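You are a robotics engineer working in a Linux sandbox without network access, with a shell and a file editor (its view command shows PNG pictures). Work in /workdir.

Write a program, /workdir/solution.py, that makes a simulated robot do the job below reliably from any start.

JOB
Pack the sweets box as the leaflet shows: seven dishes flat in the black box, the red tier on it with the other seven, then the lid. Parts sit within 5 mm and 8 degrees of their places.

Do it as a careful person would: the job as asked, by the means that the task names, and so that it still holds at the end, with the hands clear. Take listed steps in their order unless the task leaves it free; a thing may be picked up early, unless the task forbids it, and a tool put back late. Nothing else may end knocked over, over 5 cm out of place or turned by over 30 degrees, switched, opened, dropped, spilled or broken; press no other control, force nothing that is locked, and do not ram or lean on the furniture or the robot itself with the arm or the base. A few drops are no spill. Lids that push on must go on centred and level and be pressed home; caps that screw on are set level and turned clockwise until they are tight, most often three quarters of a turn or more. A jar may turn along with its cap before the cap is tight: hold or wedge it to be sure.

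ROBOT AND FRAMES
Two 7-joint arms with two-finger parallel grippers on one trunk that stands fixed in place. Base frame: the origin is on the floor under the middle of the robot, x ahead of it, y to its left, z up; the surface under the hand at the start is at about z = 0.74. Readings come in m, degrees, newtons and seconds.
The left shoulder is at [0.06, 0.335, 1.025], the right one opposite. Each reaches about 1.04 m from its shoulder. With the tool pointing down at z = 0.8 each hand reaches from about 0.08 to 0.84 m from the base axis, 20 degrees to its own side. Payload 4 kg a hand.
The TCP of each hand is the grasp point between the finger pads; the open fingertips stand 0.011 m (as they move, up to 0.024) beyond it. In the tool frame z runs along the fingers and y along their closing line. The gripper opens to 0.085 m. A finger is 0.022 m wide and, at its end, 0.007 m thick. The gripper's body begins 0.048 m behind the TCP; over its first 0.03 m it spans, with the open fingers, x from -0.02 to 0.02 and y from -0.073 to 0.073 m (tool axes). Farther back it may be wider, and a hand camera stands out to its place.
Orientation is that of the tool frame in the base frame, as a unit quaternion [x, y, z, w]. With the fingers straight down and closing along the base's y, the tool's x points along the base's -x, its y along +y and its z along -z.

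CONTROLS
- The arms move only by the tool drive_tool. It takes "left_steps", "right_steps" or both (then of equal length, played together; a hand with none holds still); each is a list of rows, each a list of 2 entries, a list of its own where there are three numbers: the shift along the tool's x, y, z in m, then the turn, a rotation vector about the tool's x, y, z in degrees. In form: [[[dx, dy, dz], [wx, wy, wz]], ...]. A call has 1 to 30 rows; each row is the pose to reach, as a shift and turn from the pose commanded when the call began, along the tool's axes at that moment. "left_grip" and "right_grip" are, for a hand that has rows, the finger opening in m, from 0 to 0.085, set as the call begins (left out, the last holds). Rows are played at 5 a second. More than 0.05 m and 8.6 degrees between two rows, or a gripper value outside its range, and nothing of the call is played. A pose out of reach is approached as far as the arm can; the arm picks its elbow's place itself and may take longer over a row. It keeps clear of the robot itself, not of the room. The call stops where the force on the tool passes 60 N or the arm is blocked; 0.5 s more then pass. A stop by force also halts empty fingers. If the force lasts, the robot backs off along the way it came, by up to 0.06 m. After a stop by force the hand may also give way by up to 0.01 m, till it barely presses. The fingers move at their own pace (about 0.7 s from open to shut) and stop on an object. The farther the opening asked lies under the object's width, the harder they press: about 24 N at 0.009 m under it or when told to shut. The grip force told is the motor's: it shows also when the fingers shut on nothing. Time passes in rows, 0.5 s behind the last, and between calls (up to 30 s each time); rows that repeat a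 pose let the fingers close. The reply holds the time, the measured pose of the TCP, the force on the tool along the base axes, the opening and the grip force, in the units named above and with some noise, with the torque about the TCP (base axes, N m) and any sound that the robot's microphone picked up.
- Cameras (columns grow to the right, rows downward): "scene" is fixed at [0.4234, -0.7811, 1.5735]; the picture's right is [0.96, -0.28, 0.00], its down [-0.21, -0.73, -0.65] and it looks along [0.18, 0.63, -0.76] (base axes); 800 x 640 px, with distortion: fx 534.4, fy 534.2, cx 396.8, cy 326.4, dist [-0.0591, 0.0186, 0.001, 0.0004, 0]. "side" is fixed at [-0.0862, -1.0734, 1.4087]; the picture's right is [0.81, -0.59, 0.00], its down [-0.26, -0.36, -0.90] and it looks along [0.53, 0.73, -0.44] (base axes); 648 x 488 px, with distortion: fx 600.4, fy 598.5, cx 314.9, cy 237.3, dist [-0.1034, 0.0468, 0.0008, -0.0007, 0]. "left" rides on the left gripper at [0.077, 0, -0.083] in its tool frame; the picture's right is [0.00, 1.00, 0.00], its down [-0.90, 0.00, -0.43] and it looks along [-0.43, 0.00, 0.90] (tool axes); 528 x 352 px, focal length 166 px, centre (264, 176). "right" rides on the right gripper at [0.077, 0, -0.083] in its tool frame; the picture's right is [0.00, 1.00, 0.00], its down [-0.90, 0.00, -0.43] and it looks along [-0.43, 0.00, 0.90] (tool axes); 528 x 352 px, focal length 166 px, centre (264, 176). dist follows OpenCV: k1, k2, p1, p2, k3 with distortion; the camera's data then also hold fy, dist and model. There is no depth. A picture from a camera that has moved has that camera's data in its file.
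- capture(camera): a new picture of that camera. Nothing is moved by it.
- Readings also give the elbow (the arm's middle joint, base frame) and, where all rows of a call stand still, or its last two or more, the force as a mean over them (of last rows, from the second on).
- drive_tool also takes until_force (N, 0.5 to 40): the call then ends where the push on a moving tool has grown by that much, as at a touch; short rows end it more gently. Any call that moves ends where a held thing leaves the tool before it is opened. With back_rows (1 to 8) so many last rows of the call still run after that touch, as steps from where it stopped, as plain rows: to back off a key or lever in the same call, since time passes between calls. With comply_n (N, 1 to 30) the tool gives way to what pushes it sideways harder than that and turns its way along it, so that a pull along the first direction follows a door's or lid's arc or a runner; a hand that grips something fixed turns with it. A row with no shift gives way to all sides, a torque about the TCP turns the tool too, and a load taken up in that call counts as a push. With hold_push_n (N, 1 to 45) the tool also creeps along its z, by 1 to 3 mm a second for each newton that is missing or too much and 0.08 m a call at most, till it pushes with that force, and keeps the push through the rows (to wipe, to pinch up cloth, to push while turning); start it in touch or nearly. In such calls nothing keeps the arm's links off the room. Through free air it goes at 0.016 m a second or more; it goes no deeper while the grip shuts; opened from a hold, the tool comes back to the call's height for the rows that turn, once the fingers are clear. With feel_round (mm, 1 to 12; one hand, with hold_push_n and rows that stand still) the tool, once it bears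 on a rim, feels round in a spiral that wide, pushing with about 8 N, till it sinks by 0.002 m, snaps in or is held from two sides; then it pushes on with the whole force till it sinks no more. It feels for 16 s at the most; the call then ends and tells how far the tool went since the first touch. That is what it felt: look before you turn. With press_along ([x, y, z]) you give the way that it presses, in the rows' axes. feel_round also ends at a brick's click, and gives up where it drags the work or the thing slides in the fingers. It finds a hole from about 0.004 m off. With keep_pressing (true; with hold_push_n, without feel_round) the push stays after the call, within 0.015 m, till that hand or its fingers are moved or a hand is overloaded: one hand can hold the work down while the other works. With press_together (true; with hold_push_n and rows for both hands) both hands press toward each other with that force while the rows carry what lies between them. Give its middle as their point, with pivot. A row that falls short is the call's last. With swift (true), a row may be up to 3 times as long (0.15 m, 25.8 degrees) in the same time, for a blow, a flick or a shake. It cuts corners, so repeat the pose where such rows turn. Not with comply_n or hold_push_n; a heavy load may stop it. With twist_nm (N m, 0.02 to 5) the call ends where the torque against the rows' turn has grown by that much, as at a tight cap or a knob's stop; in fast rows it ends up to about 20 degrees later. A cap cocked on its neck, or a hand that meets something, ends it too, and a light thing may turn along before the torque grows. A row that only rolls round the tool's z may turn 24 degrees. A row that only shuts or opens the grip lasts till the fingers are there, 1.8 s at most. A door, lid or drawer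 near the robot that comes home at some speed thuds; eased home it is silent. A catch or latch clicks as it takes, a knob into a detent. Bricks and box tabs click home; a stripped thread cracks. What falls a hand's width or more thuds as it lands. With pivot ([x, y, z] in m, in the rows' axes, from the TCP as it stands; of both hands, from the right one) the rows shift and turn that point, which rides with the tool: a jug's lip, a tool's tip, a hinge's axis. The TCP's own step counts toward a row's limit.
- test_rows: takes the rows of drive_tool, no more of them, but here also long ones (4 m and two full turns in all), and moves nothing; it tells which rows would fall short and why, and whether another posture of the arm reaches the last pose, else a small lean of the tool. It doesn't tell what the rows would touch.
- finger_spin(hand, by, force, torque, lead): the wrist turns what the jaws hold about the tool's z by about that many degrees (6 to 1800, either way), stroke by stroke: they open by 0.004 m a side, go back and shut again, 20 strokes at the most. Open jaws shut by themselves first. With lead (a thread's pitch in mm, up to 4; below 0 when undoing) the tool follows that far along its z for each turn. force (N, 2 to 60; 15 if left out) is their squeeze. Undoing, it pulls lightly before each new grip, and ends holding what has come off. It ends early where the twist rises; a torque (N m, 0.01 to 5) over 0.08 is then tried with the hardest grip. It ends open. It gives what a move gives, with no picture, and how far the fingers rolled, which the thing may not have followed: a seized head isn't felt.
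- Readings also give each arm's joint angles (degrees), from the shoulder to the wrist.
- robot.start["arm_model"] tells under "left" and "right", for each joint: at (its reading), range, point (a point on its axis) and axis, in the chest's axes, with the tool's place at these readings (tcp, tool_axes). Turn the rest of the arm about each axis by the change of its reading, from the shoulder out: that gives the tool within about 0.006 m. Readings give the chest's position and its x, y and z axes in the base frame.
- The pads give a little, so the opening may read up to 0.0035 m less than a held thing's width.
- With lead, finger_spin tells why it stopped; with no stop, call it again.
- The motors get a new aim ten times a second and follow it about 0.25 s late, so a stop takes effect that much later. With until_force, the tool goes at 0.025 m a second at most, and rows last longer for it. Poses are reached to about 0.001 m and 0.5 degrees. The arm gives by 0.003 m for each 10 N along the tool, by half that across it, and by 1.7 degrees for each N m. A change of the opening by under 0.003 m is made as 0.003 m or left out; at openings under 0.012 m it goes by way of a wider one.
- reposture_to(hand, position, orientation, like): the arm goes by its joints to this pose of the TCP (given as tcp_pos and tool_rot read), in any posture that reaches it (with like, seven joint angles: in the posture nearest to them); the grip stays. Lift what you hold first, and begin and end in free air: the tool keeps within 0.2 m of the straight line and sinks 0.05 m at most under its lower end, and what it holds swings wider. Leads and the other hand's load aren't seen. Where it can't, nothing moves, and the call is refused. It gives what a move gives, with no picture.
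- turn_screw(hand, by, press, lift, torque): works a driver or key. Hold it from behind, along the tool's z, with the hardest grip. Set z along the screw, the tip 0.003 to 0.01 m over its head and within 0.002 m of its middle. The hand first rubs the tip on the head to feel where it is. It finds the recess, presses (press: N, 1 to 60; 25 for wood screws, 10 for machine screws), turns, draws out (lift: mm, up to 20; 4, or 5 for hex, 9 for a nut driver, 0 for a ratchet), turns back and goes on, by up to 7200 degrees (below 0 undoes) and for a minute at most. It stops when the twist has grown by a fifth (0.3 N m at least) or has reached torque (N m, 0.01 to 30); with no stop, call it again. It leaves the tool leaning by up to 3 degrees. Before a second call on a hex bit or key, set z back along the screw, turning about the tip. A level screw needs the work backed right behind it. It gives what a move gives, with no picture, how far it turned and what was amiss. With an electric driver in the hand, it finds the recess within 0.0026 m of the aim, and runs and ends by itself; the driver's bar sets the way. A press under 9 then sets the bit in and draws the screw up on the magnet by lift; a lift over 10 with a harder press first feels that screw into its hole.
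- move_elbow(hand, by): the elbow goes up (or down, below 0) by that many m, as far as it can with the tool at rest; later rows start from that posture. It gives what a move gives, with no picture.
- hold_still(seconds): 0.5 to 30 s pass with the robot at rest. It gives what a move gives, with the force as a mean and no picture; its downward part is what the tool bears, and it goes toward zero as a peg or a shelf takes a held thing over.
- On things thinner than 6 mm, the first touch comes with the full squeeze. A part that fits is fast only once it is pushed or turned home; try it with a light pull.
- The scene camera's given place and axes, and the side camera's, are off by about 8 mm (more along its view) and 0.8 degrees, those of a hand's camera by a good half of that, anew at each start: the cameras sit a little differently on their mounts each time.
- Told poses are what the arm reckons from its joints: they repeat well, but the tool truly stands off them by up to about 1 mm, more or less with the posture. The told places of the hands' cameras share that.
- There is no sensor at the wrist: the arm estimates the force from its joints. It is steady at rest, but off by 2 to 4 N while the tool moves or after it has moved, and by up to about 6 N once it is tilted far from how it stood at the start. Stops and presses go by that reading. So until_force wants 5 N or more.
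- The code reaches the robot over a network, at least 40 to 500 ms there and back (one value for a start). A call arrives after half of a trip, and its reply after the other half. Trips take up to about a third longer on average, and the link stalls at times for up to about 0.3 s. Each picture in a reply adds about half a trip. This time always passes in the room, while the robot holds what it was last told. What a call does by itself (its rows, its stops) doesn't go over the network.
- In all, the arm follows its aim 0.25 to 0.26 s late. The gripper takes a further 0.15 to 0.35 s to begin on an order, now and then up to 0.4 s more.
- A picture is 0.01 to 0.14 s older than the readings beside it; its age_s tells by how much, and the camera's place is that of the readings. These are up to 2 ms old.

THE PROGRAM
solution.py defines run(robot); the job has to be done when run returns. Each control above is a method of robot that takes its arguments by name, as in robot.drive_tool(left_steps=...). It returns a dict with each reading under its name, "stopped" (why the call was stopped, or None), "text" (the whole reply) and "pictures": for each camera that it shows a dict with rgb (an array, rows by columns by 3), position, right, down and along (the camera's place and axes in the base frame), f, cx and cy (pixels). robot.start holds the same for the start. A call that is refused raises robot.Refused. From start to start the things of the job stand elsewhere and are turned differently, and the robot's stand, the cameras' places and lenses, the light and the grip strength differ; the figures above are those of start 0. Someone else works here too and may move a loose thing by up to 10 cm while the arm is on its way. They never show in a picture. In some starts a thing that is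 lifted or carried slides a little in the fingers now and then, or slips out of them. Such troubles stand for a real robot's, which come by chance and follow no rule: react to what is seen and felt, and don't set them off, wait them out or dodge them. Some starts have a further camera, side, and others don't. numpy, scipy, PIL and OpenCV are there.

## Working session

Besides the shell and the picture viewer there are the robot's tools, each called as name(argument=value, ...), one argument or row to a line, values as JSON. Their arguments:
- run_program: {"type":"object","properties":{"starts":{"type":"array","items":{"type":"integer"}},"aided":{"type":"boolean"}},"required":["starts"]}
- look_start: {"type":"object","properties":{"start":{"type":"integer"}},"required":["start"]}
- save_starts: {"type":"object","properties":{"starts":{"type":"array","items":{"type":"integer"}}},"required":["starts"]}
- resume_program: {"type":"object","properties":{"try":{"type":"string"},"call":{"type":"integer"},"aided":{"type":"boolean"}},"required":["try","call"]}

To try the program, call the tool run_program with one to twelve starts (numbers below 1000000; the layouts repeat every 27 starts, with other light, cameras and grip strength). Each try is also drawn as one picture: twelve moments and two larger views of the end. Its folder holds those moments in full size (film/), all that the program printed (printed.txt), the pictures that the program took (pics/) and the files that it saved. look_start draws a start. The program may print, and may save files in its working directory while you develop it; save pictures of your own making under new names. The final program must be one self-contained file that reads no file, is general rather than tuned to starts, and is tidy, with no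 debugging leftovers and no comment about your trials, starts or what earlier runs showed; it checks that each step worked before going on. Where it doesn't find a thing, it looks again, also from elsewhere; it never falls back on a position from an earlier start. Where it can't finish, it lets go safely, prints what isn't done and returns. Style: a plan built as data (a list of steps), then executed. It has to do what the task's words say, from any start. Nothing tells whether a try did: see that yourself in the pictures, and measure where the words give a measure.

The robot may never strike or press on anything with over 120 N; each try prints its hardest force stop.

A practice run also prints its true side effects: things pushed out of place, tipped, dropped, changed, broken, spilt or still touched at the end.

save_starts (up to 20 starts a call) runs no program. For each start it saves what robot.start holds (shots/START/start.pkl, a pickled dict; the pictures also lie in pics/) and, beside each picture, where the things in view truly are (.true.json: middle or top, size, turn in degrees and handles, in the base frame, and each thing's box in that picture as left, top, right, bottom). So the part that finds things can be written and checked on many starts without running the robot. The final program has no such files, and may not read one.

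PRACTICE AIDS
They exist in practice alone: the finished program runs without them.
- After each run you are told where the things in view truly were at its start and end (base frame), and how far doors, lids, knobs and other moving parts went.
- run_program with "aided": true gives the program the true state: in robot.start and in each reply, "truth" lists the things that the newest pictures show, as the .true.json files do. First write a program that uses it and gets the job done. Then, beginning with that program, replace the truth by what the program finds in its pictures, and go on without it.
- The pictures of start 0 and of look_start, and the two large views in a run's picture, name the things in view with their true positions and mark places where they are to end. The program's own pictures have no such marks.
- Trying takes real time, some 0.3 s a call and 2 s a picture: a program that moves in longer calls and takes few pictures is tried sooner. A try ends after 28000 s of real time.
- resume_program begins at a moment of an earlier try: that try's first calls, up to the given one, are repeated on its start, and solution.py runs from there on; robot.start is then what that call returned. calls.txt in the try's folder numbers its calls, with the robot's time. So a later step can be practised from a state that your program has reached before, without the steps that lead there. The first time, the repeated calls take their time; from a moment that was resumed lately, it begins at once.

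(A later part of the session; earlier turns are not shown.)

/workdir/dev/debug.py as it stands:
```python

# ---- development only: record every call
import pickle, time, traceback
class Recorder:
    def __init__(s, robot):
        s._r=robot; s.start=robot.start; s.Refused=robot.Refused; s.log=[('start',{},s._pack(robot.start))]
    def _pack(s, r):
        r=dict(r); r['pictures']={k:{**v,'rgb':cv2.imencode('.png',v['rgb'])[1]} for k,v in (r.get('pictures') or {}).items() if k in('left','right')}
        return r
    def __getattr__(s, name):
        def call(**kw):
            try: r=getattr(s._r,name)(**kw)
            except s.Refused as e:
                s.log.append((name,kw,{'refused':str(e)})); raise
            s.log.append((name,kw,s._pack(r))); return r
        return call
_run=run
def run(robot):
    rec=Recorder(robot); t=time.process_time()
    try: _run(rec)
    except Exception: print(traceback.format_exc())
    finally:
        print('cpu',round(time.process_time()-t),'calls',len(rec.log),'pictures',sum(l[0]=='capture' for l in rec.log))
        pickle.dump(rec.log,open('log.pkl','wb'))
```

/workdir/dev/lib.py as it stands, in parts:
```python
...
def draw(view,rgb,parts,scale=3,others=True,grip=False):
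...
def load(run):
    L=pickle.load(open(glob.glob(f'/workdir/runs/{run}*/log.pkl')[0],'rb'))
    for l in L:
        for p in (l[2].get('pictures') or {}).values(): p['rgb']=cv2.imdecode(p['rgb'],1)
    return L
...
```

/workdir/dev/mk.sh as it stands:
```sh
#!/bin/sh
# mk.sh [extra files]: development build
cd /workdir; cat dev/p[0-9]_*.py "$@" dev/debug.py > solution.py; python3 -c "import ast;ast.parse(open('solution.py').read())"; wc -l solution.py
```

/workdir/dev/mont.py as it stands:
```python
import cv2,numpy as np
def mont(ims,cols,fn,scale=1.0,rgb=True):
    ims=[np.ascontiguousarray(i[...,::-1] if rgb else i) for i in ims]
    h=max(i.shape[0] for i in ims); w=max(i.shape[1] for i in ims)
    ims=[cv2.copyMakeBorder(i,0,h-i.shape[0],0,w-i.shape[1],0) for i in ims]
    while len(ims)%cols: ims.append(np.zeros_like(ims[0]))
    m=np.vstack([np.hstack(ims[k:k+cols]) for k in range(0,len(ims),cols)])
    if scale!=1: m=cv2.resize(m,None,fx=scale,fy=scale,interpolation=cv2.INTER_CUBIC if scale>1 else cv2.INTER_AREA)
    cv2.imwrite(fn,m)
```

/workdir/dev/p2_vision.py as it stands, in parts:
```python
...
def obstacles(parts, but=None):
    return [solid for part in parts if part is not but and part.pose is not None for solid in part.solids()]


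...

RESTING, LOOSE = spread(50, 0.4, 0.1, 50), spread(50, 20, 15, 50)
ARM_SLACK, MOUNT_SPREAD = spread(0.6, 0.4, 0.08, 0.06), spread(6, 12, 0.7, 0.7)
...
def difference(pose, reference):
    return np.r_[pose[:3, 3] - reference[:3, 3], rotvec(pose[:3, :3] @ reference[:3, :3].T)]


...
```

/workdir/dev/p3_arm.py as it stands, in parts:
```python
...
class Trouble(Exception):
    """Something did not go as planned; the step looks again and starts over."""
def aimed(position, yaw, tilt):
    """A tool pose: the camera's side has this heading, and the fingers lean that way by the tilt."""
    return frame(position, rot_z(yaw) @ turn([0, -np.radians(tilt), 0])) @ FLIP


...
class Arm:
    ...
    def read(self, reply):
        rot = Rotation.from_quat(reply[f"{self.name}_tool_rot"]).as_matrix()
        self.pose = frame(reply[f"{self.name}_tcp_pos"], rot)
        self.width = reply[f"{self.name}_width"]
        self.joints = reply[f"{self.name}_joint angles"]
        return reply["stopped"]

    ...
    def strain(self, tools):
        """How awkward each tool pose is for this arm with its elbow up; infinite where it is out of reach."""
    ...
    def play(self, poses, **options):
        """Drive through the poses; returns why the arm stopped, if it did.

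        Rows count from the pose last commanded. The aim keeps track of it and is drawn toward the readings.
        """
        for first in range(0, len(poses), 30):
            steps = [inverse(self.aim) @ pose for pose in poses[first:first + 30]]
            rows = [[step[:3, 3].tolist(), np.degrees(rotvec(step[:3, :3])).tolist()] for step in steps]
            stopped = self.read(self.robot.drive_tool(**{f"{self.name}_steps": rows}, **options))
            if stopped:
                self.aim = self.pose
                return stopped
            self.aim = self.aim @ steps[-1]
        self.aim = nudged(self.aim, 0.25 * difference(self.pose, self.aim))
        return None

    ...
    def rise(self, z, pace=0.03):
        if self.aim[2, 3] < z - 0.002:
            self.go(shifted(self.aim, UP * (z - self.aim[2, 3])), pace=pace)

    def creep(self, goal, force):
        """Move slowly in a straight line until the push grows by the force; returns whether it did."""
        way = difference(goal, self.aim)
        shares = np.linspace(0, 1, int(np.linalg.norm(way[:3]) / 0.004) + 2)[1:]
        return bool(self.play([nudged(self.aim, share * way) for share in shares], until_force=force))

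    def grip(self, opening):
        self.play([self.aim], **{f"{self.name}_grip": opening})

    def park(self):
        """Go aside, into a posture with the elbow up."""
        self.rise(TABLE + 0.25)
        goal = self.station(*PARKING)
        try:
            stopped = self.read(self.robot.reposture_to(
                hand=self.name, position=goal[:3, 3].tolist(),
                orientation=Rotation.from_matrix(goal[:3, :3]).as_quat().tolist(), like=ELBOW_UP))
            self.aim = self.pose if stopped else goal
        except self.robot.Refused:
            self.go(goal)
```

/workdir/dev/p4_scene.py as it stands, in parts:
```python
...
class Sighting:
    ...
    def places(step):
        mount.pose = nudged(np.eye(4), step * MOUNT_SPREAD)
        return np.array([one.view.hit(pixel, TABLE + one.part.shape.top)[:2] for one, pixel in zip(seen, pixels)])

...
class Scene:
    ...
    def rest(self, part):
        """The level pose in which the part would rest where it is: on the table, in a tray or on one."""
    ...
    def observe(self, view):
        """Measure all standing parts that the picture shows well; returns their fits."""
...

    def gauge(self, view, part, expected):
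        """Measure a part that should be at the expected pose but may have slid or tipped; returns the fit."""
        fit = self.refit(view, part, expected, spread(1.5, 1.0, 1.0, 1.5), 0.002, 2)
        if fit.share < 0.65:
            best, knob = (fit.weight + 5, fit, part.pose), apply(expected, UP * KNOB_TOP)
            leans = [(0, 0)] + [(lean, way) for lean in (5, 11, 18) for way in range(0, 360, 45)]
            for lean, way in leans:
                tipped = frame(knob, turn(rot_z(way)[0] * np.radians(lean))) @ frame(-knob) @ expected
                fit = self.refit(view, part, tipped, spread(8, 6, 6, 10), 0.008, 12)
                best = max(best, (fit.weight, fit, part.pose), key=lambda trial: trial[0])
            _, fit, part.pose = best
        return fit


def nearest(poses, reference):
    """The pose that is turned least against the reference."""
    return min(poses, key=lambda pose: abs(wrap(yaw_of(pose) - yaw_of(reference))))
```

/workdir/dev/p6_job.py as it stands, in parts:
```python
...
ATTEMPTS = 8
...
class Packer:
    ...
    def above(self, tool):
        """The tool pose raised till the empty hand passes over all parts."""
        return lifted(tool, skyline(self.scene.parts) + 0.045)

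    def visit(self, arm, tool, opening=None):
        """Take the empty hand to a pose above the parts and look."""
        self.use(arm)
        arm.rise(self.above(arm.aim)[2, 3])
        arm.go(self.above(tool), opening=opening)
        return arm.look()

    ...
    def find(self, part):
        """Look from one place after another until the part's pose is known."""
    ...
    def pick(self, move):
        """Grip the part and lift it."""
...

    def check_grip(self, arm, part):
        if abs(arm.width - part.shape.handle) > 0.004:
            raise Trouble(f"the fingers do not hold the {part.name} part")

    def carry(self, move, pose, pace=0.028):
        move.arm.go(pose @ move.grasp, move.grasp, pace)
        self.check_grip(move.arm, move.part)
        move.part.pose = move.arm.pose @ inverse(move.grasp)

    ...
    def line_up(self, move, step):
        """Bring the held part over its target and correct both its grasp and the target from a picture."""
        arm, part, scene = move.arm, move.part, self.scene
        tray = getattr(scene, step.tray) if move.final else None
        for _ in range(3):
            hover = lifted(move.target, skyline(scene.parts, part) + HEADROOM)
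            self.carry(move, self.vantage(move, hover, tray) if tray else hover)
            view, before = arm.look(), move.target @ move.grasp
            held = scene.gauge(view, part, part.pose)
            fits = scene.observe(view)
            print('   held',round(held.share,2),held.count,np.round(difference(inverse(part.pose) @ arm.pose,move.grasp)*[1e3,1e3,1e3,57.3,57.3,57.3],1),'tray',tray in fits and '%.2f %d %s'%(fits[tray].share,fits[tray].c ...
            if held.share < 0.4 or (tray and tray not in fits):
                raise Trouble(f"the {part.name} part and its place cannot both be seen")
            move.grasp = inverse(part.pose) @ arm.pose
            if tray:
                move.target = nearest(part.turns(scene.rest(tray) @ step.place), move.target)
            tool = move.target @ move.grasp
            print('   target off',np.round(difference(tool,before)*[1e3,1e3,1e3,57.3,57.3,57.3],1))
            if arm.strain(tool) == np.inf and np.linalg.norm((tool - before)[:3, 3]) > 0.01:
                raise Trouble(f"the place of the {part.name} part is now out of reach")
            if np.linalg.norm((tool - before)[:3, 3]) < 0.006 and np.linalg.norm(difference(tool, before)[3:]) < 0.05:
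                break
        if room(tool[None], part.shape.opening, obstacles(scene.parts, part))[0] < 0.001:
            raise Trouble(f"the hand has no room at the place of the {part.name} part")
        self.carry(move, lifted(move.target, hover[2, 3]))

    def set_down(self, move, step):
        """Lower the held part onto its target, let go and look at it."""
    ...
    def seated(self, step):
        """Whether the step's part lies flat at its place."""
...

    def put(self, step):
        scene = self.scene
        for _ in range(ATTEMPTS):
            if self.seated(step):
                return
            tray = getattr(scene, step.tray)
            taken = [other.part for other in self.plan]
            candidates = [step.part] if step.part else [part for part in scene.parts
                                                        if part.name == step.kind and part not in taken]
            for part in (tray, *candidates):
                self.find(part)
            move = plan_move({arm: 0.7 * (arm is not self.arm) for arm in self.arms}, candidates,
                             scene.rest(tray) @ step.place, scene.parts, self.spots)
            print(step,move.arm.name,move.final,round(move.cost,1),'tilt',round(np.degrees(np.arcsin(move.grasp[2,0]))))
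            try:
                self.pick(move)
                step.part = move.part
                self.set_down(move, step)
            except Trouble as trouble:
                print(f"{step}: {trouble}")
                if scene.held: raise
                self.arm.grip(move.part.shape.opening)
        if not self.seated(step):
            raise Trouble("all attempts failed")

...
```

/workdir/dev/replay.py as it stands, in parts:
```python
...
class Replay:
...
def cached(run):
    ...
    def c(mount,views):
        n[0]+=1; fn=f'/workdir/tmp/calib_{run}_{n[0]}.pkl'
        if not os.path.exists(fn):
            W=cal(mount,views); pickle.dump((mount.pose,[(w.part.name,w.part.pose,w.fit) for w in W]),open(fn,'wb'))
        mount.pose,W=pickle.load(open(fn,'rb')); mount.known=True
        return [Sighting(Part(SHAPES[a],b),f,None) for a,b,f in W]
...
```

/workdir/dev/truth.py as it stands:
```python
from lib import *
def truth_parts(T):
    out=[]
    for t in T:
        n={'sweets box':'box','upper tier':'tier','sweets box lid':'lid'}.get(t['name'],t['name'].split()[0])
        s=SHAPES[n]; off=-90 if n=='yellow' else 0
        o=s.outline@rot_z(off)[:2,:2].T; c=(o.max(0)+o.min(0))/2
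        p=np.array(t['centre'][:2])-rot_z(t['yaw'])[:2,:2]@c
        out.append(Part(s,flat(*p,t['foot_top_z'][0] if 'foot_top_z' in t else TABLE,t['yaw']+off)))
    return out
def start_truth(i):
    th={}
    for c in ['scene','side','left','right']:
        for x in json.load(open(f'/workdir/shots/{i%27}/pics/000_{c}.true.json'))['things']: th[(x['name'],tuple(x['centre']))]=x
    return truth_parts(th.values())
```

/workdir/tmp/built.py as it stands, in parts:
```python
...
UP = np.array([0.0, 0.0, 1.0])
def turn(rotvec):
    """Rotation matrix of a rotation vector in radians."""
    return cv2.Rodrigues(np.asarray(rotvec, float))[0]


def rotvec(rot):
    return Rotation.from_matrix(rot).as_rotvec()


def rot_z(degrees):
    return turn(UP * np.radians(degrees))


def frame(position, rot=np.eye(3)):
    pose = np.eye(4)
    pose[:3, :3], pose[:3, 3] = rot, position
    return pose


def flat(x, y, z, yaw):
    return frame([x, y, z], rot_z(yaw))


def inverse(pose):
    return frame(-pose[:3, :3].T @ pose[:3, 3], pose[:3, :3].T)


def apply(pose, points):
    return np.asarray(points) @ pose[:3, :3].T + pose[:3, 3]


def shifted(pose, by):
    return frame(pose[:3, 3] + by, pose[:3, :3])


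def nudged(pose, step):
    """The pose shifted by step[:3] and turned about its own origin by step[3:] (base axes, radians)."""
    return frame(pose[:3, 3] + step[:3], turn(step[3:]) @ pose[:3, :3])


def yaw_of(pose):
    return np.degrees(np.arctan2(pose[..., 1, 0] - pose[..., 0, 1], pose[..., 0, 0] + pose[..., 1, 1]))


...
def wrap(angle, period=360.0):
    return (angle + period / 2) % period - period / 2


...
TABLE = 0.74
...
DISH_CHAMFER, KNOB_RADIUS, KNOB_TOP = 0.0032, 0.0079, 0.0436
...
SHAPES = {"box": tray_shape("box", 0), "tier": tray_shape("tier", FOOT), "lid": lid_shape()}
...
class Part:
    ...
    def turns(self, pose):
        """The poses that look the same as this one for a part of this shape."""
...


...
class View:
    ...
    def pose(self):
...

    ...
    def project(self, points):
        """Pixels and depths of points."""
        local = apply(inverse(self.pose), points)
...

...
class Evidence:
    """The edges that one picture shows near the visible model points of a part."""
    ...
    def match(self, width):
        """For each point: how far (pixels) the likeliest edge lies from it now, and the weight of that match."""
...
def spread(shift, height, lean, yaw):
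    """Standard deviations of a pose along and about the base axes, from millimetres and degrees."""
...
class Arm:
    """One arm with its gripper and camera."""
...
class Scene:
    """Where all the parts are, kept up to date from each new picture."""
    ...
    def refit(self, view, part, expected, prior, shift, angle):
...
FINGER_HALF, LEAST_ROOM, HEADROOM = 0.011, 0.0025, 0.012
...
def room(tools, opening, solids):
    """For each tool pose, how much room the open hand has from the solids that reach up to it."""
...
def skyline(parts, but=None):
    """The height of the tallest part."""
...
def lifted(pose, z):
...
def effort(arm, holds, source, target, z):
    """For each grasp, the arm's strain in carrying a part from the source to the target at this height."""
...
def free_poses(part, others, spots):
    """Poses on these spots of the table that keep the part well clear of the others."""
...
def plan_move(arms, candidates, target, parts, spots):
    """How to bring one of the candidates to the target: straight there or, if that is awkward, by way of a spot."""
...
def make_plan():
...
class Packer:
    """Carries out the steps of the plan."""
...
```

```bash
cd /workdir; cat > tmp/r2.py <<'E'
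import sys; sys.path.insert(0,'/workdir/dev')
from replay import *
cached('012_start2'); R=Replay(load('012_start2'))
plan=make_plan(); P=Packer(R,plan)
ol=built.Arm.look
def look(self):
    v=ol(self); v.rgb=R.L[R.k][2]['pictures'][self.name]['rgb']; return v
built.Arm.look=look
orig=built.Scene.gauge; ims=[]
def g(self,view,part,expected):
    if self.held:
        fit=self.refit(view,part,expected,spread(1.2,0.1,0.1,2),0.002,2)
        im=draw(view,view.rgb,[part],8); c=(view.project(part.pose[:3,3]+UP*.027)[0]*8).astype(int)
        e=Evidence(view,part,[],3); m,w=e.match(1.2); ed=part.shape.edges[e.index]
        print(part.name,[(k,f,round(float(np.average(m[(ed==k)&(e.facing==f)],weights=w[(ed==k)&(e.facing==f)]+1e-9)),2),int(((ed==k)&(e.facing==f)).sum())) for k in range(4) for f in (False,True) if ((ed==k)&(e.facing==f)).any()])
        ims.append(im[max(0,c[1]-600):c[1]+250,max(0,c[0]-450):c[0]+450])
    return orig(self,view,part,expected)
built.Scene.gauge=g
try:
    for s in plan: getattr(P,s.action)(s)
except (End,Trouble) as e: print(e)
mont([ims[k] for k in (1,2,4,5)],2,'tmp/m1.png'); print('ok')
E
OMP_NUM_THREADS=1 python3 tmp/r2.py | grep -v '^   '
```

```text
put the red dish into the box left True 0.6 tilt 0
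red [(0, False, -0.14, 47), (0, True, -0.06, 62), (1, False, 0.19, 56), (1, True, 0.4, 44), (2, True, -0.16, 31), (3, False, 0.32, 4), (3, True, -0.26, 4)]
put the red dish into the box left True 0.9 tilt 0
red [(0, False, -0.18, 55), (0, True, -0.25, 43), (1, False, 0.13, 39), (1, True, 0.44, 50), (2, True, -0.56, 21), (3, False, -0.46, 4), (3, True, 0.26, 4)]
put the green dish into the box left True 3.6 tilt 0
green [(0, False, 0.12, 30), (0, True, -0.25, 29), (1, False, -0.08, 25), (1, True, 0.17, 23), (2, True, 0.05, 14), (3, False, 0.14, 4), (3, True, 0.49, 3)]
green [(0, False, 0.21, 30), (0, True, -0.16, 29), (1, False, -0.17, 25), (1, True, 0.17, 23), (2, True, -0.17, 14), (3, False, 0.72, 4), (3, True, 0.3, 4)]
put the blue dish into the box left True 0.3 tilt 0
blue [(0, False, -0.06, 22), (0, True, 0.01, 48), (1, False, 0.14, 42), (1, True, 0.31, 23), (2, True, -0.2, 23), (3, False, 0.2, 4), (3, True, -0.7, 4)]
put the yellow dish into the box left True 2.1 tilt 0
yellow [(0, False, -0.54, 14), (0, True, -0.43, 28), (1, False, -0.47, 10), (1, True, 0.9, 8), (2, True, 0.76, 14), (3, False, -2.38, 4), (3, True, -0.52, 4)]
put the yellow dish into the box: the hand has no room at the place of the yellow part
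the hand has no room at the place of the yellow part
ok
```

View /workdir/tmp/m1.png

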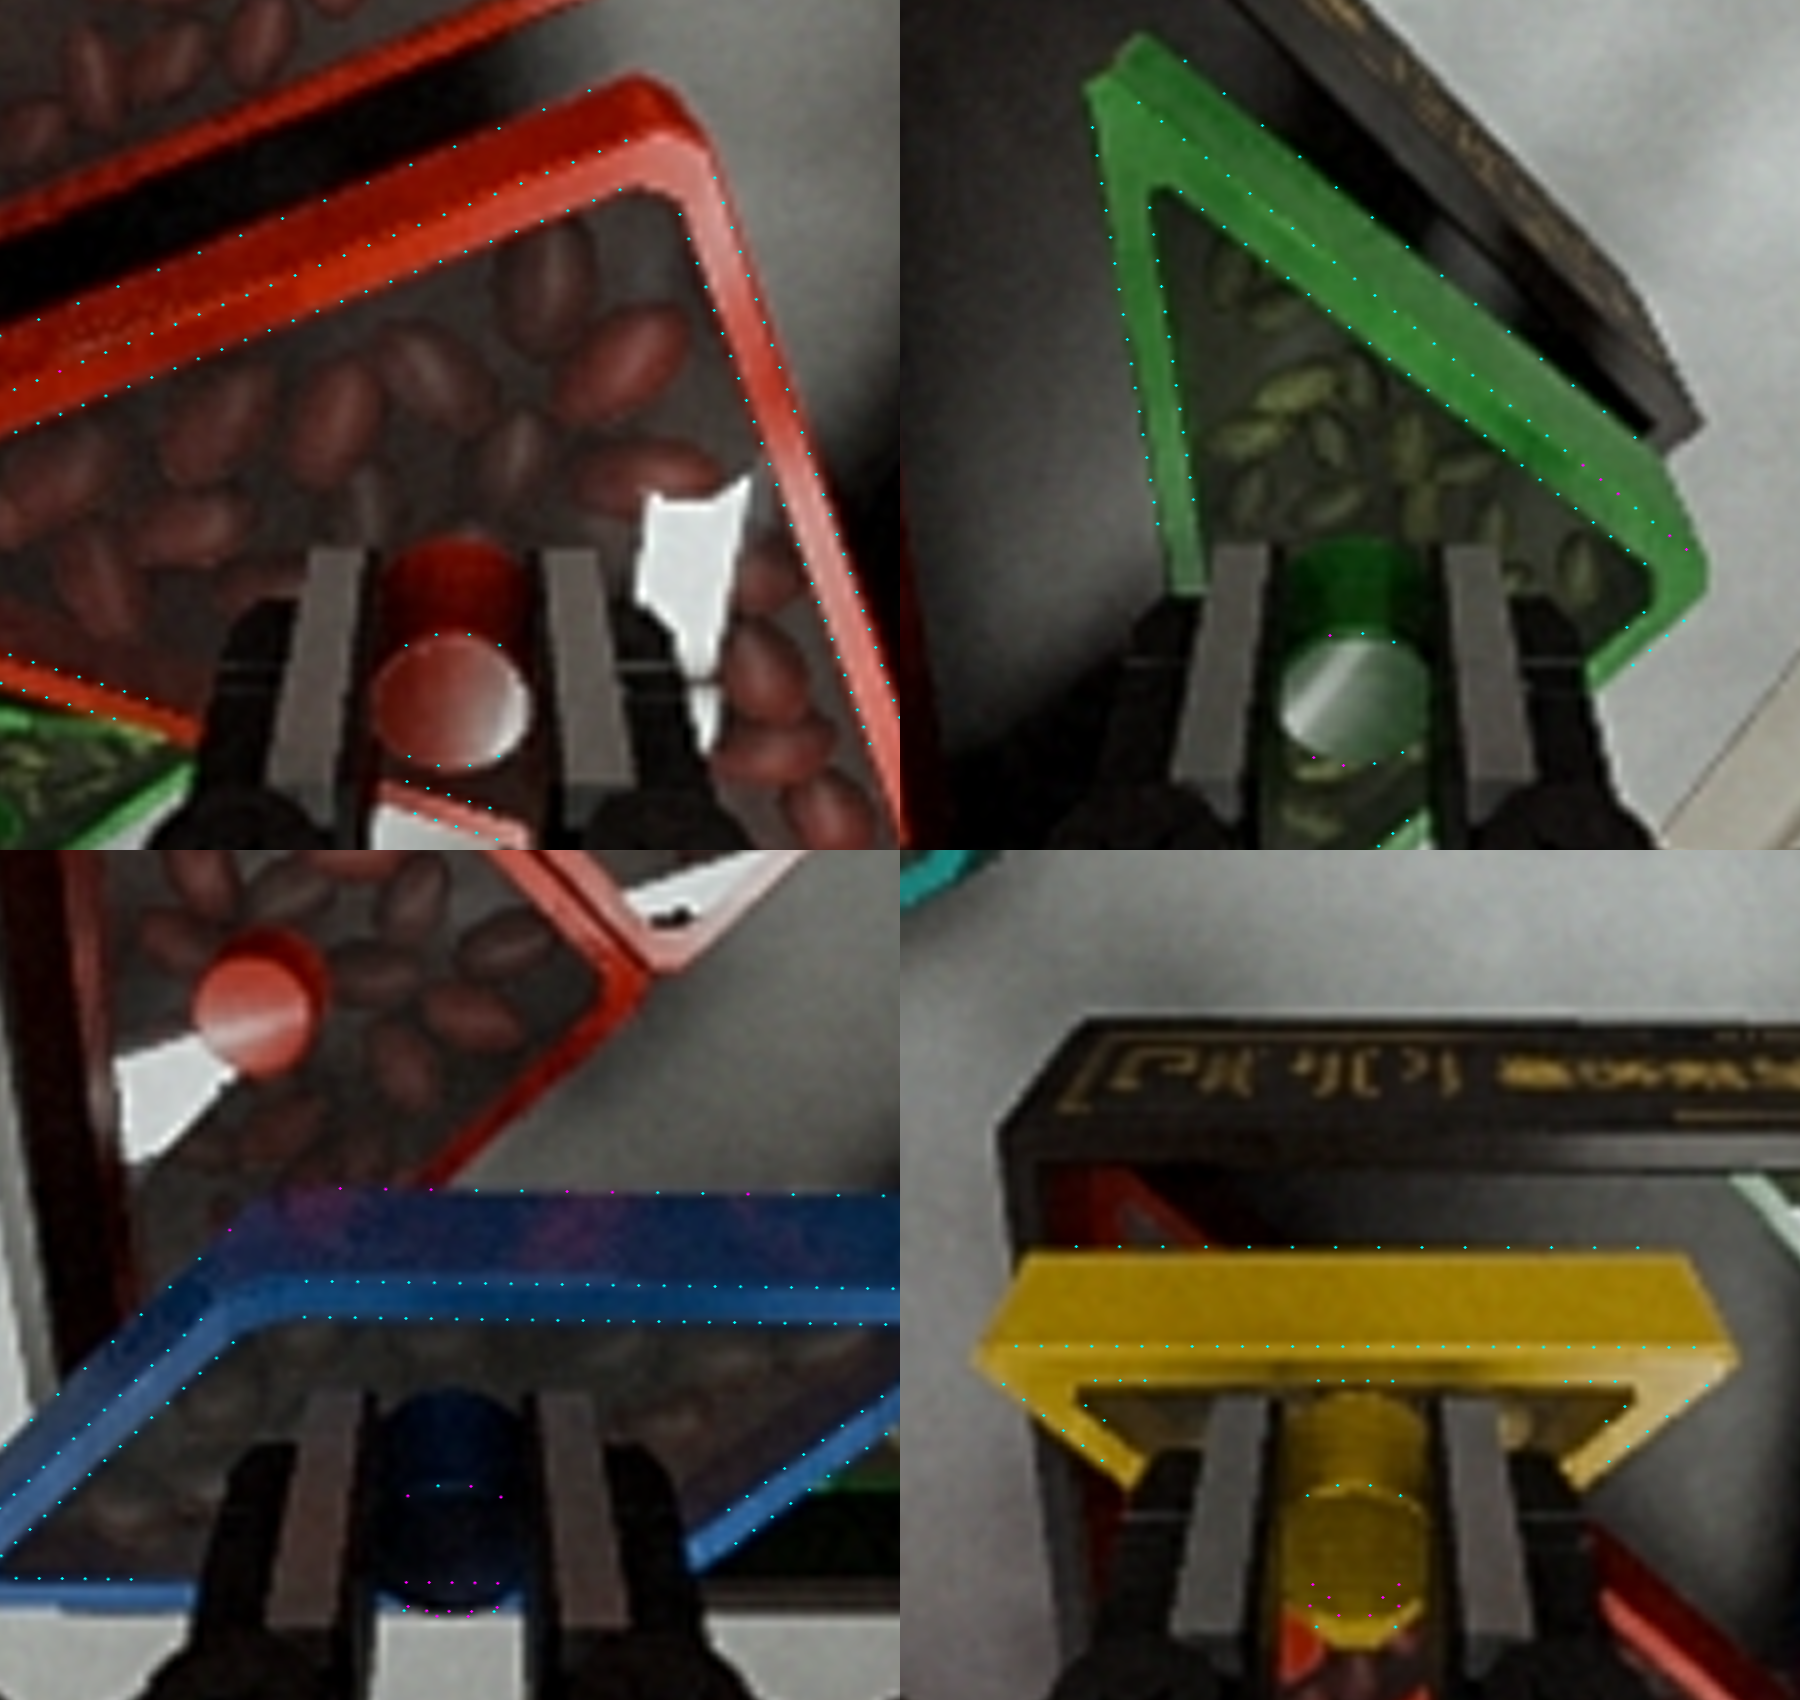

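```bash
cd /workdir; python3 - <<'E'
import re
p='dev/p4_scene.py'; s=open(p).read()
a=s.index('    def gauge(self'); b=s.index('def nearest(')
s=s[:a]+'''    def gauge(self, view, part, expected):
        """Measure a part that should be at the expected pose but may have slid or tipped; returns the fit."""
        trials = []

        def attempt(start, prior, shift, angle, credit=1.0):
            fit = self.refit(view, part, start, prior, shift, angle)
            trials.append((credit * fit.weight, fit, part.pose))

        attempt(expected, FIRM if part.shape.dish else spread(1.5, 1.5, 1, 2), 0.002, 5, 1.15)
        attempt(expected, SLID, 0.005, 8)
        if max(fit.share for _, fit, _ in trials) < 0.62:
            knob = apply(expected, UP * KNOB_TOP)
            for lean, way in itertools.product((5, 11, 18), range(0, 360, 45)):
                tipped = frame(knob, turn(rot_z(way)[0] * np.radians(lean))) @ frame(-knob) @ expected
                attempt(tipped, SLID, 0.008, 12, 0.95)
        print('      gauge',[(round(f.share,2),f.count,np.round(difference(p,expected)*[1e3,1e3,1e3,57.3,57.3,57.3],1).tolist()) for _,f,p in trials[:2]+sorted(trials[2:],key=lambda t:-t[0])[:1]])
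        _, fit, part.pose = max(trials, key=lambda trial: trial[0])
        return fit


'''+s[b:]
open(p,'w').write(s)
p='dev/p2_vision.py'; s=open(p).read()
s=s.replace("RESTING, LOOSE = spread(50, 0.4, 0.1, 50), spread(50, 20, 15, 50)","RESTING, FIRM, SLID = spread(50, 0.4, 0.1, 50), spread(1.2, 0.35, 0.3, 4), spread(6, 5, 5, 10)")
open(p,'w').write(s)

p='dev/p6_job.py'; s=open(p).read()
s=s.replace('''    def check_grip(self, arm, part):
        if abs(arm.width - part.shape.handle) > 0.004:
            raise''','''    def check_grip(self, arm, part):
        if not arm.holds(part):
            raise''')
s=s.replace('''        if room(tool[None], part.shape.opening, obstacles(scene.parts, part))[0] < 0.001:''','''        if room(tool[None], part.shape.handle + 0.006, obstacles(scene.parts, part))[0] < 0.0003:''')
a=s.index('    def put(self, step)')
s=s[:a]+'''    def set_aside(self, move):
        """Put the held part down on the nearest free spot of the table that the arm reaches."""
        arm, part, scene = move.arm, move.part, self.scene
        self.carry(move, lifted(part.pose, skyline(scene.parts, part) + HEADROOM), 0.015)
        spots = sorted(self.spots, key=lambda spot: np.linalg.norm(spot - part.pose[:2, 3]))
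        options = []
        for pose in itertools.islice(free_poses(part, scene.parts, spots), 150):
            cost = effort(arm, move.grasp[None], part.pose, pose, part.pose[2, 3])[0]
            if cost < np.inf and room((pose @ move.grasp)[None], part.shape.opening, obstacles(scene.parts, part))[0] > 0.006:
                options.append((cost + 5 * np.linalg.norm((pose - part.pose)[:2, 3]), len(options), pose))
        if not options:
            raise Trouble(f"no free spot for the {part.name} part")
        move.target, move.final = min(options)[2], False
        self.set_down(move, None)

    def recover(self, move):
        """Get the hand empty and clear after a move has gone wrong."""
        arm, part, scene = move.arm, move.part, self.scene
        for _ in range(3):
            if scene.held and arm.holds(part):
                try:
                    self.set_aside(move)
                except Trouble as trouble:
                    print(f"setting the {part.name} part aside: {trouble}")
        if scene.held:
            if arm.holds(part):
                arm.creep(shifted(arm.aim, UP * (TABLE - part.pose[2, 3])), 7)
            part.pose, scene.held = None, None
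        arm.grip(max(part.shape.opening, arm.width))
        arm.rise(self.above(arm.aim)[2, 3], 0.02)

    def put(self, step):
        scene, tray = self.scene, getattr(self.scene, step.tray)
        for _ in range(ATTEMPTS):
            taken = [other.part for other in self.plan]
            candidates = [step.part] if step.part else [part for part in scene.parts
                                                        if part.name == step.kind and part not in taken]
            for part in (tray, *candidates):
                self.find(part)
            if self.seated(step):
                step.part.tray = tray
                return
            move = plan_move({arm: 0.7 * (arm is not self.arm) for arm in self.arms}, candidates,
                             scene.rest(tray) @ step.place, scene.parts, self.spots)
            print(step,move.arm.name,move.final,round(move.cost,1),'tilt',round(np.degrees(np.arcsin(move.grasp[2,0]))),'call',len(move.arm.robot.log))
            try:
                self.pick(move)
                step.part = move.part
                self.set_down(move, step)
            except Trouble as trouble:
                print(f"{step}: {trouble}")
                self.recover(move)
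        if not self.seated(step):
            raise Trouble("all attempts failed")

    def overlooks(self, part):
        """Arms and tool poses from which the camera looks down on the part, the handiest first."""
        top = apply(part.pose, UP * part.shape.top)
        options = []
        for arm, yaw, tilt in itertools.product(self.arms, range(0, 360, 30), (0, 12, 24)):
            tool = self.above(aimed(top + rot_z(yaw) @ [-0.045, 0, 0.06], yaw, tilt))
            options.append((float(arm.strain(tool)) + tilt / 24 + 2 * (arm is not self.arm), len(options), arm, tool))
        return [(arm, tool) for cost, _, arm, tool in sorted(options) if cost < np.inf]

    def inspect(self, step):
        """Look at all the dishes in the tray and put right those that are off their places."""
        scene, tray = self.scene, getattr(self.scene, step.tray)
        steps = [other for other in self.plan if other.action == "put" and other.tray == step.tray and SHAPES[other.kind].dish]
        for _ in range(3):
            unseen, looked = {other.part for other in steps}, []
            for arm, tool in self.overlooks(tray):
                if unseen and len(looked) < 4 and all(abs(wrap(yaw_of(tool) - yaw)) > 50 for yaw in looked):
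                    looked.append(yaw_of(tool))
                    fits = scene.observe(self.visit(arm, tool, 0.02))
                    unseen -= {part for part, fit in fits.items() if fit.share > 0.55}
                    print('   inspect',[(o.kind,round(fits[o.part].share,2) if o.part in fits else None,np.round(difference(o.part.pose,nearest(o.part.turns(tray.pose@o.place),o.part.pose))*[1e3,1e3,1e3,57.3,57.3,57.3],1).tolist()) for o in steps])
            for part in unseen:
                part.pose, part.tray = None, None
            if all(self.seated(other) for other in steps):
                return
            for other in steps:
                self.put(other)
        raise Trouble("the dishes do not stay at their places")


def run(robot):
    plan = make_plan()
    packer = Packer(robot, plan)
    for step in plan:
        getattr(packer, step.action)(step)
    packer.arm.park()
'''
open(p,'w').write(s)
p='dev/p3_arm.py'; s=open(p).read()
s=s.replace('''    def park(self):''','''    def holds(self, part):
        return abs(self.width - part.shape.handle) < 0.004

    def park(self):''')
open(p,'w').write(s)
E
grep -n LOOSE dev/p*.py; dev/mk.sh
```

```text
1454 solution.py
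```

run_program(
  starts=[2,0],
)

```text
start 2: the program ran to its end; ended at 269 s after 83 calls; force stops 0; side effects: sweets blue0 is still touched; picture: runs/013_start2/film.png
truly, at the start (base frame, m): sweets box middle [0.588, 0.093, 0.769], turned 164.0 degrees; upper tier middle [0.834, 0.193, 0.772], turned -93.0 degrees; sweets box lid middle [0.839, -0.097, 0.759], turned -173.0 degrees; red red date dish middle [0.594, 0.542, 0.762], turned 159.0 degrees; red red date dish middle [0.468, 0.355, 0.762], turned 93.0 degrees; green pumpkin seed dish middle [0.67, 0.27, 0.762], turned 2.0 degrees; blue dried plum dish middle [0.522, 0.248, 0.762], turned 1.0 degrees; white lotus seed dish middle [0.599, 0.391, 0.762], turned 14.0 degrees; yellow candied ginger dish middle [0.556, 0.317, 0.762], turned -1.0 degrees; yellow candied ginger dish middle [0.773, 0.36, 0.762], turned 47.0 degrees; teal melon seed dish middle [0.721, -0.415, 0.762], turned 72.0 degrees; teal melon seed dish middle [0.668, -0.089, 0.762], turned 7.0 degrees; purple longan dish middle [0.808, -0.294, 0.762], turned -2.0 degrees; purple longan dish middle [0.507, -0.194, 0.762], turned 23.0 degrees; pink peanut dish middle [0.565, -0.325, 0.762], turned 104.0 degrees; pink peanut dish middle [0.568, -0.088, 0.762], turned 2.0 degrees
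truly, at the end (base frame, m): sweets box middle [0.589, 0.092, 0.769], turned 164.0 degrees; upper tier middle [0.834, 0.193, 0.772], turned -93.0 degrees; sweets box lid middle [0.839, -0.097, 0.759], turned -173.0 degrees; red red date dish middle [0.631, 0.08, 0.768], turned -106.0 degrees; red red date dish middle [0.601, 0.134, 0.768], turned -16.0 degrees; green pumpkin seed dish middle [0.534, 0.061, 0.768], turned -106.0 degrees; blue dried plum dish middle [-0.039, 0.663, 0.81], turned 1.0 degrees; white lotus seed dish middle [0.599, 0.391, 0.762], turned 14.0 degrees; yellow candied ginger dish middle [0.556, 0.317, 0.762], turned -1.0 degrees; yellow candied ginger dish middle [0.773, 0.36, 0.762], turned 47.0 degrees; teal melon seed dish middle [0.721, -0.415, 0.762], turned 72.0 degrees; teal melon seed dish middle [0.668, -0.089, 0.762], turned 7.0 degrees; purple longan dish middle [0.808, -0.294, 0.762], turned -2.0 degrees; purple longan dish middle [0.507, -0.194, 0.762], turned 23.0 degrees; pink peanut dish middle [0.565, -0.325, 0.762], turned 104.0 degrees; pink peanut dish middle [0.568, -0.088, 0.762], turned 2.0 degrees
   0.1]
put the blue dish into the box: the left arm did not arrive: it fell short
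setting the blue part aside: the left arm did not arrive: it fell short
setting the blue part aside: the left arm did not arrive: it fell short
setting the blue part aside: the left arm did not arrive: it fell short
Traceback (most recent call last):
  File "solution.py", line 1388, in put
    self.set_down(move, step)
    ~~~~~~~~~~~~~^^^^^^^^^^^^
  File "solution.py", line 1305, in set_down
    self.line_up(move, step)
    ~~~~~~~~~~~~^^^^^^^^^^^^
  File "solution.py", line 1281, in line_up
    self.carry(move, self.vantage(move, hover, tray) if tray else hover)
    ~~~~~~~~~~^^^^^^^^^^^^^^^^^^^^^^^^^^^^^^^^^^^^^^^^^^^^^^^^^^^^^^^^^^
  File "solution.py", line 1257, in carry
    move.arm.go(pose @ move.grasp, move.grasp, pace)
    ~~~~~~~~~~~^^^^^^^^^^^^^^^^^^^^^^^^^^^^^^^^^^^^^
  File "solution.py", line 761, in go
    raise Trouble(f"the {self.name} arm did not arrive: {stopped or 'it fell short'}")
<run_path>.Trouble: the left arm did not arrive: it fell short

During handling of the above exception, another exception occurred:

Traceback (most recent call last):
  File "solution.py", line 1450, in run
    try: _run(rec)
         ~~~~^^^^^
  File "solution.py", line 1429, in run
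    getattr(packer, step.action)(step)
    ~~~~~~~~~~~~~~~~~~~~~~~~~~~~^^^^^^
  File "solution.py", line 1391, in put
    self.recover(move)
    ~~~~~~~~~~~~^^^^^^
  File "solution.py", line 1368, in recover
    arm.grip(max(part.shape.opening, arm.width))
    ~~~~~~~~^^^^^^^^^^^^^^^^^^^^^^^^^^^^^^^^^^^^
  File "solution.py", line 774, in grip
    self.play([self.aim], **{f"{self.name}_grip": opening})
    ~~~~~~~~~^^^^^^^^^^^^^^^^^^^^^^^^^^^^^^^^^^^^^^^^^^^^^^
  File "solution.py", line 735, in play
    rows = [[step[:3, 3].tolist(), np.degrees(rotvec(step[:3, :3])).tolist()] for step in steps]
                                              ~~~~~~^^^^^^^^^^^^^^
  File "solution.py", line 27, in rotvec
    return Rotation.from_matrix(rot).as_rotvec()
           ~~~~~~~~~~~~~~~~~~~~^^^^^
  File "scipy/spatial/transform/_rotation.pyx", line 1143, in scipy.spatial.transform._rotation.Rotation.from_matrix
ValueError: Non-positive determinant (left-handed or null coordinate frame) in rotation matrix 0: [[ 1205270.69196033 -1486407.71248252   -62353.69181029]
 [-1486407.71248252  1833121.72316581    76898.08524151]
 [  -62353.69181029    76898.08524151     3225.81717808]].

cpu 82 calls 84 pictures 24

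start 0: the program ran to its end; ended at 322 s after 103 calls; force stops 0; side effects: sweets green0 is still touched; picture: runs/013_start0/film.png
truly, at the start (base frame, m): sweets box middle [0.572, -0.074, 0.769], turned -90.0 degrees; upper tier middle [0.823, 0.083, 0.772], turned -87.0 degrees; sweets box lid middle [0.859, -0.14, 0.759], turned -97.0 degrees; red red date dish middle [0.522, 0.374, 0.762], turned 175.0 degrees; red red date dish middle [0.478, 0.2, 0.762], turned 97.0 degrees; green pumpkin seed dish middle [0.656, 0.096, 0.762], turned 12.0 degrees; blue dried plum dish middle [0.527, 0.066, 0.762], turned -1.0 degrees; white lotus seed dish middle [0.602, 0.238, 0.762], turned -30.0 degrees; yellow candied ginger dish middle [0.768, 0.27, 0.762], turned -159.0 degrees; yellow candied ginger dish middle [0.704, 0.361, 0.762], turned 8.0 degrees; teal melon seed dish middle [0.516, -0.28, 0.762], turned -164.0 degrees; teal melon seed dish middle [0.709, -0.462, 0.762], turned 18.0 degrees; purple longan dish middle [0.731, -0.329, 0.762], turned 93.0 degrees; purple longan dish middle [0.621, -0.338, 0.762], turned 30.0 degrees; pink peanut dish middle [0.578, -0.532, 0.762], turned -98.0 degrees; pink peanut dish middle [0.676, -0.222, 0.762], turned 18.0 degrees
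truly, at the end (base frame, m): sweets box middle [0.572, -0.074, 0.769], turned -90.0 degrees; upper tier middle [0.823, 0.083, 0.772], turned -87.0 degrees; sweets box lid middle [0.859, -0.14, 0.759], turned -97.0 degrees; red red date dish middle [0.616, -0.073, 0.768], turned -90.0 degrees; red red date dish middle [0.572, -0.031, 0.768], turned 0.0 degrees; green pumpkin seed dish middle [0.601, 0.154, 0.779], turned -45.0 degrees; blue dried plum dish middle [0.527, 0.066, 0.762], turned -1.0 degrees; white lotus seed dish middle [0.602, 0.238, 0.762], turned -30.0 degrees; yellow candied ginger dish middle [0.768, 0.27, 0.762], turned -159.0 degrees; yellow candied ginger dish middle [0.704, 0.361, 0.762], turned 8.0 degrees; teal melon seed dish middle [0.516, -0.28, 0.762], turned -164.0 degrees; teal melon seed dish middle [0.709, -0.462, 0.762], turned 18.0 degrees; purple longan dish middle [0.731, -0.329, 0.762], turned 93.0 degrees; purple longan dish middle [0.621, -0.338, 0.762], turned 30.0 degrees; pink peanut dish middle [0.578, -0.532, 0.762], turned -98.0 degrees; pink peanut dish middle [0.676, -0.222, 0.762], turned 18.0 degrees
-0.   0.  -0. ]
put the green dish into the box left True 3.0 tilt 8 call 94
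   pick off [-0.1 -0.1  0.   0.   0.   0. ]
put the green dish into the box: the left arm did not arrive: it fell short
setting the green part aside: the left arm did not arrive: it fell short
setting the green part aside: the left arm did not arrive: it fell short
setting the green part aside: the left arm did not arrive: it fell short
Traceback (most recent call last):
  File "solution.py", line 1386, in put
    self.pick(move)
    ~~~~~~~~~^^^^^^
  File "solution.py", line 1250, in pick
    self.carry(move, lifted(part.pose, skyline(scene.parts, part) + HEADROOM), 0.015)
    ~~~~~~~~~~^^^^^^^^^^^^^^^^^^^^^^^^^^^^^^^^^^^^^^^^^^^^^^^^^^^^^^^^^^^^^^^^^^^^^^^
  File "solution.py", line 1257, in carry
    move.arm.go(pose @ move.grasp, move.grasp, pace)
    ~~~~~~~~~~~^^^^^^^^^^^^^^^^^^^^^^^^^^^^^^^^^^^^^
  File "solution.py", line 761, in go
    raise Trouble(f"the {self.name} arm did not arrive: {stopped or 'it fell short'}")
<run_path>.Trouble: the left arm did not arrive: it fell short

During handling of the above exception, another exception occurred:

Traceback (most recent call last):
  File "solution.py", line 1450, in run
    try: _run(rec)
         ~~~~^^^^^
  File "solution.py", line 1429, in run
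    getattr(packer, step.action)(step)
    ~~~~~~~~~~~~~~~~~~~~~~~~~~~~^^^^^^
  File "solution.py", line 1391, in put
    self.recover(move)
    ~~~~~~~~~~~~^^^^^^
  File "solution.py", line 1368, in recover
    arm.grip(max(part.shape.opening, arm.width))
    ~~~~~~~~^^^^^^^^^^^^^^^^^^^^^^^^^^^^^^^^^^^^
  File "solution.py", line 774, in grip
    self.play([self.aim], **{f"{self.name}_grip": opening})
    ~~~~~~~~~^^^^^^^^^^^^^^^^^^^^^^^^^^^^^^^^^^^^^^^^^^^^^^
  File "solution.py", line 735, in play
    rows = [[step[:3, 3].tolist(), np.degrees(rotvec(step[:3, :3])).tolist()] for step in steps]
                                              ~~~~~~^^^^^^^^^^^^^^
  File "solution.py", line 27, in rotvec
    return Rotation.from_matrix(rot).as_rotvec()
           ~~~~~~~~~~~~~~~~~~~~^^^^^
  File "scipy/spatial/transform/_rotation.pyx", line 1143, in scipy.spatial.transform._rotation.Rotation.from_matrix
ValueError: Non-positive determinant (left-handed or null coordinate frame) in rotation matrix 0: [[ 3.83573038e-39 -2.04453442e-38  8.64362169e-39]
 [-2.04453442e-38  1.08978489e-37 -4.60725347e-38]
 [ 8.64362169e-39 -4.60725347e-38  1.94779582e-38]].

cpu 85 calls 104 pictures 29
```

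```bash
cd /workdir; python3 - <<'E'
p='dev/p3_arm.py'; s=open(p).read()
s=s.replace('''            self.aim = self.aim @ steps[-1]
''','''            self.aim = self.aim @ frame(rows[-1][0], turn(np.radians(rows[-1][1])))
''')
open(p,'w').write(s)
E
cat > tmp/t.py <<'E'
import sys; sys.path.insert(0,'/workdir/dev')
from lib import *
aim=aimed([.5,.1,.9],30,10)
for k in range(2000):
    pose=shifted(aim,UP*.001)@flat(0,0,0,1); step=inverse(aim)@pose
    aim=aim@frame(step[:3,3],turn(rotvec(step[:3,:3]))); aim=nudged(aim,np.ones(6)*1e-4)
print(np.abs(aim[:3,:3]@aim[:3,:3].T-np.eye(3)).max())
E
python3 tmp/t.py; dev/mk.sh
```

```text
2.688960165642129e-13
1454 solution.py
```

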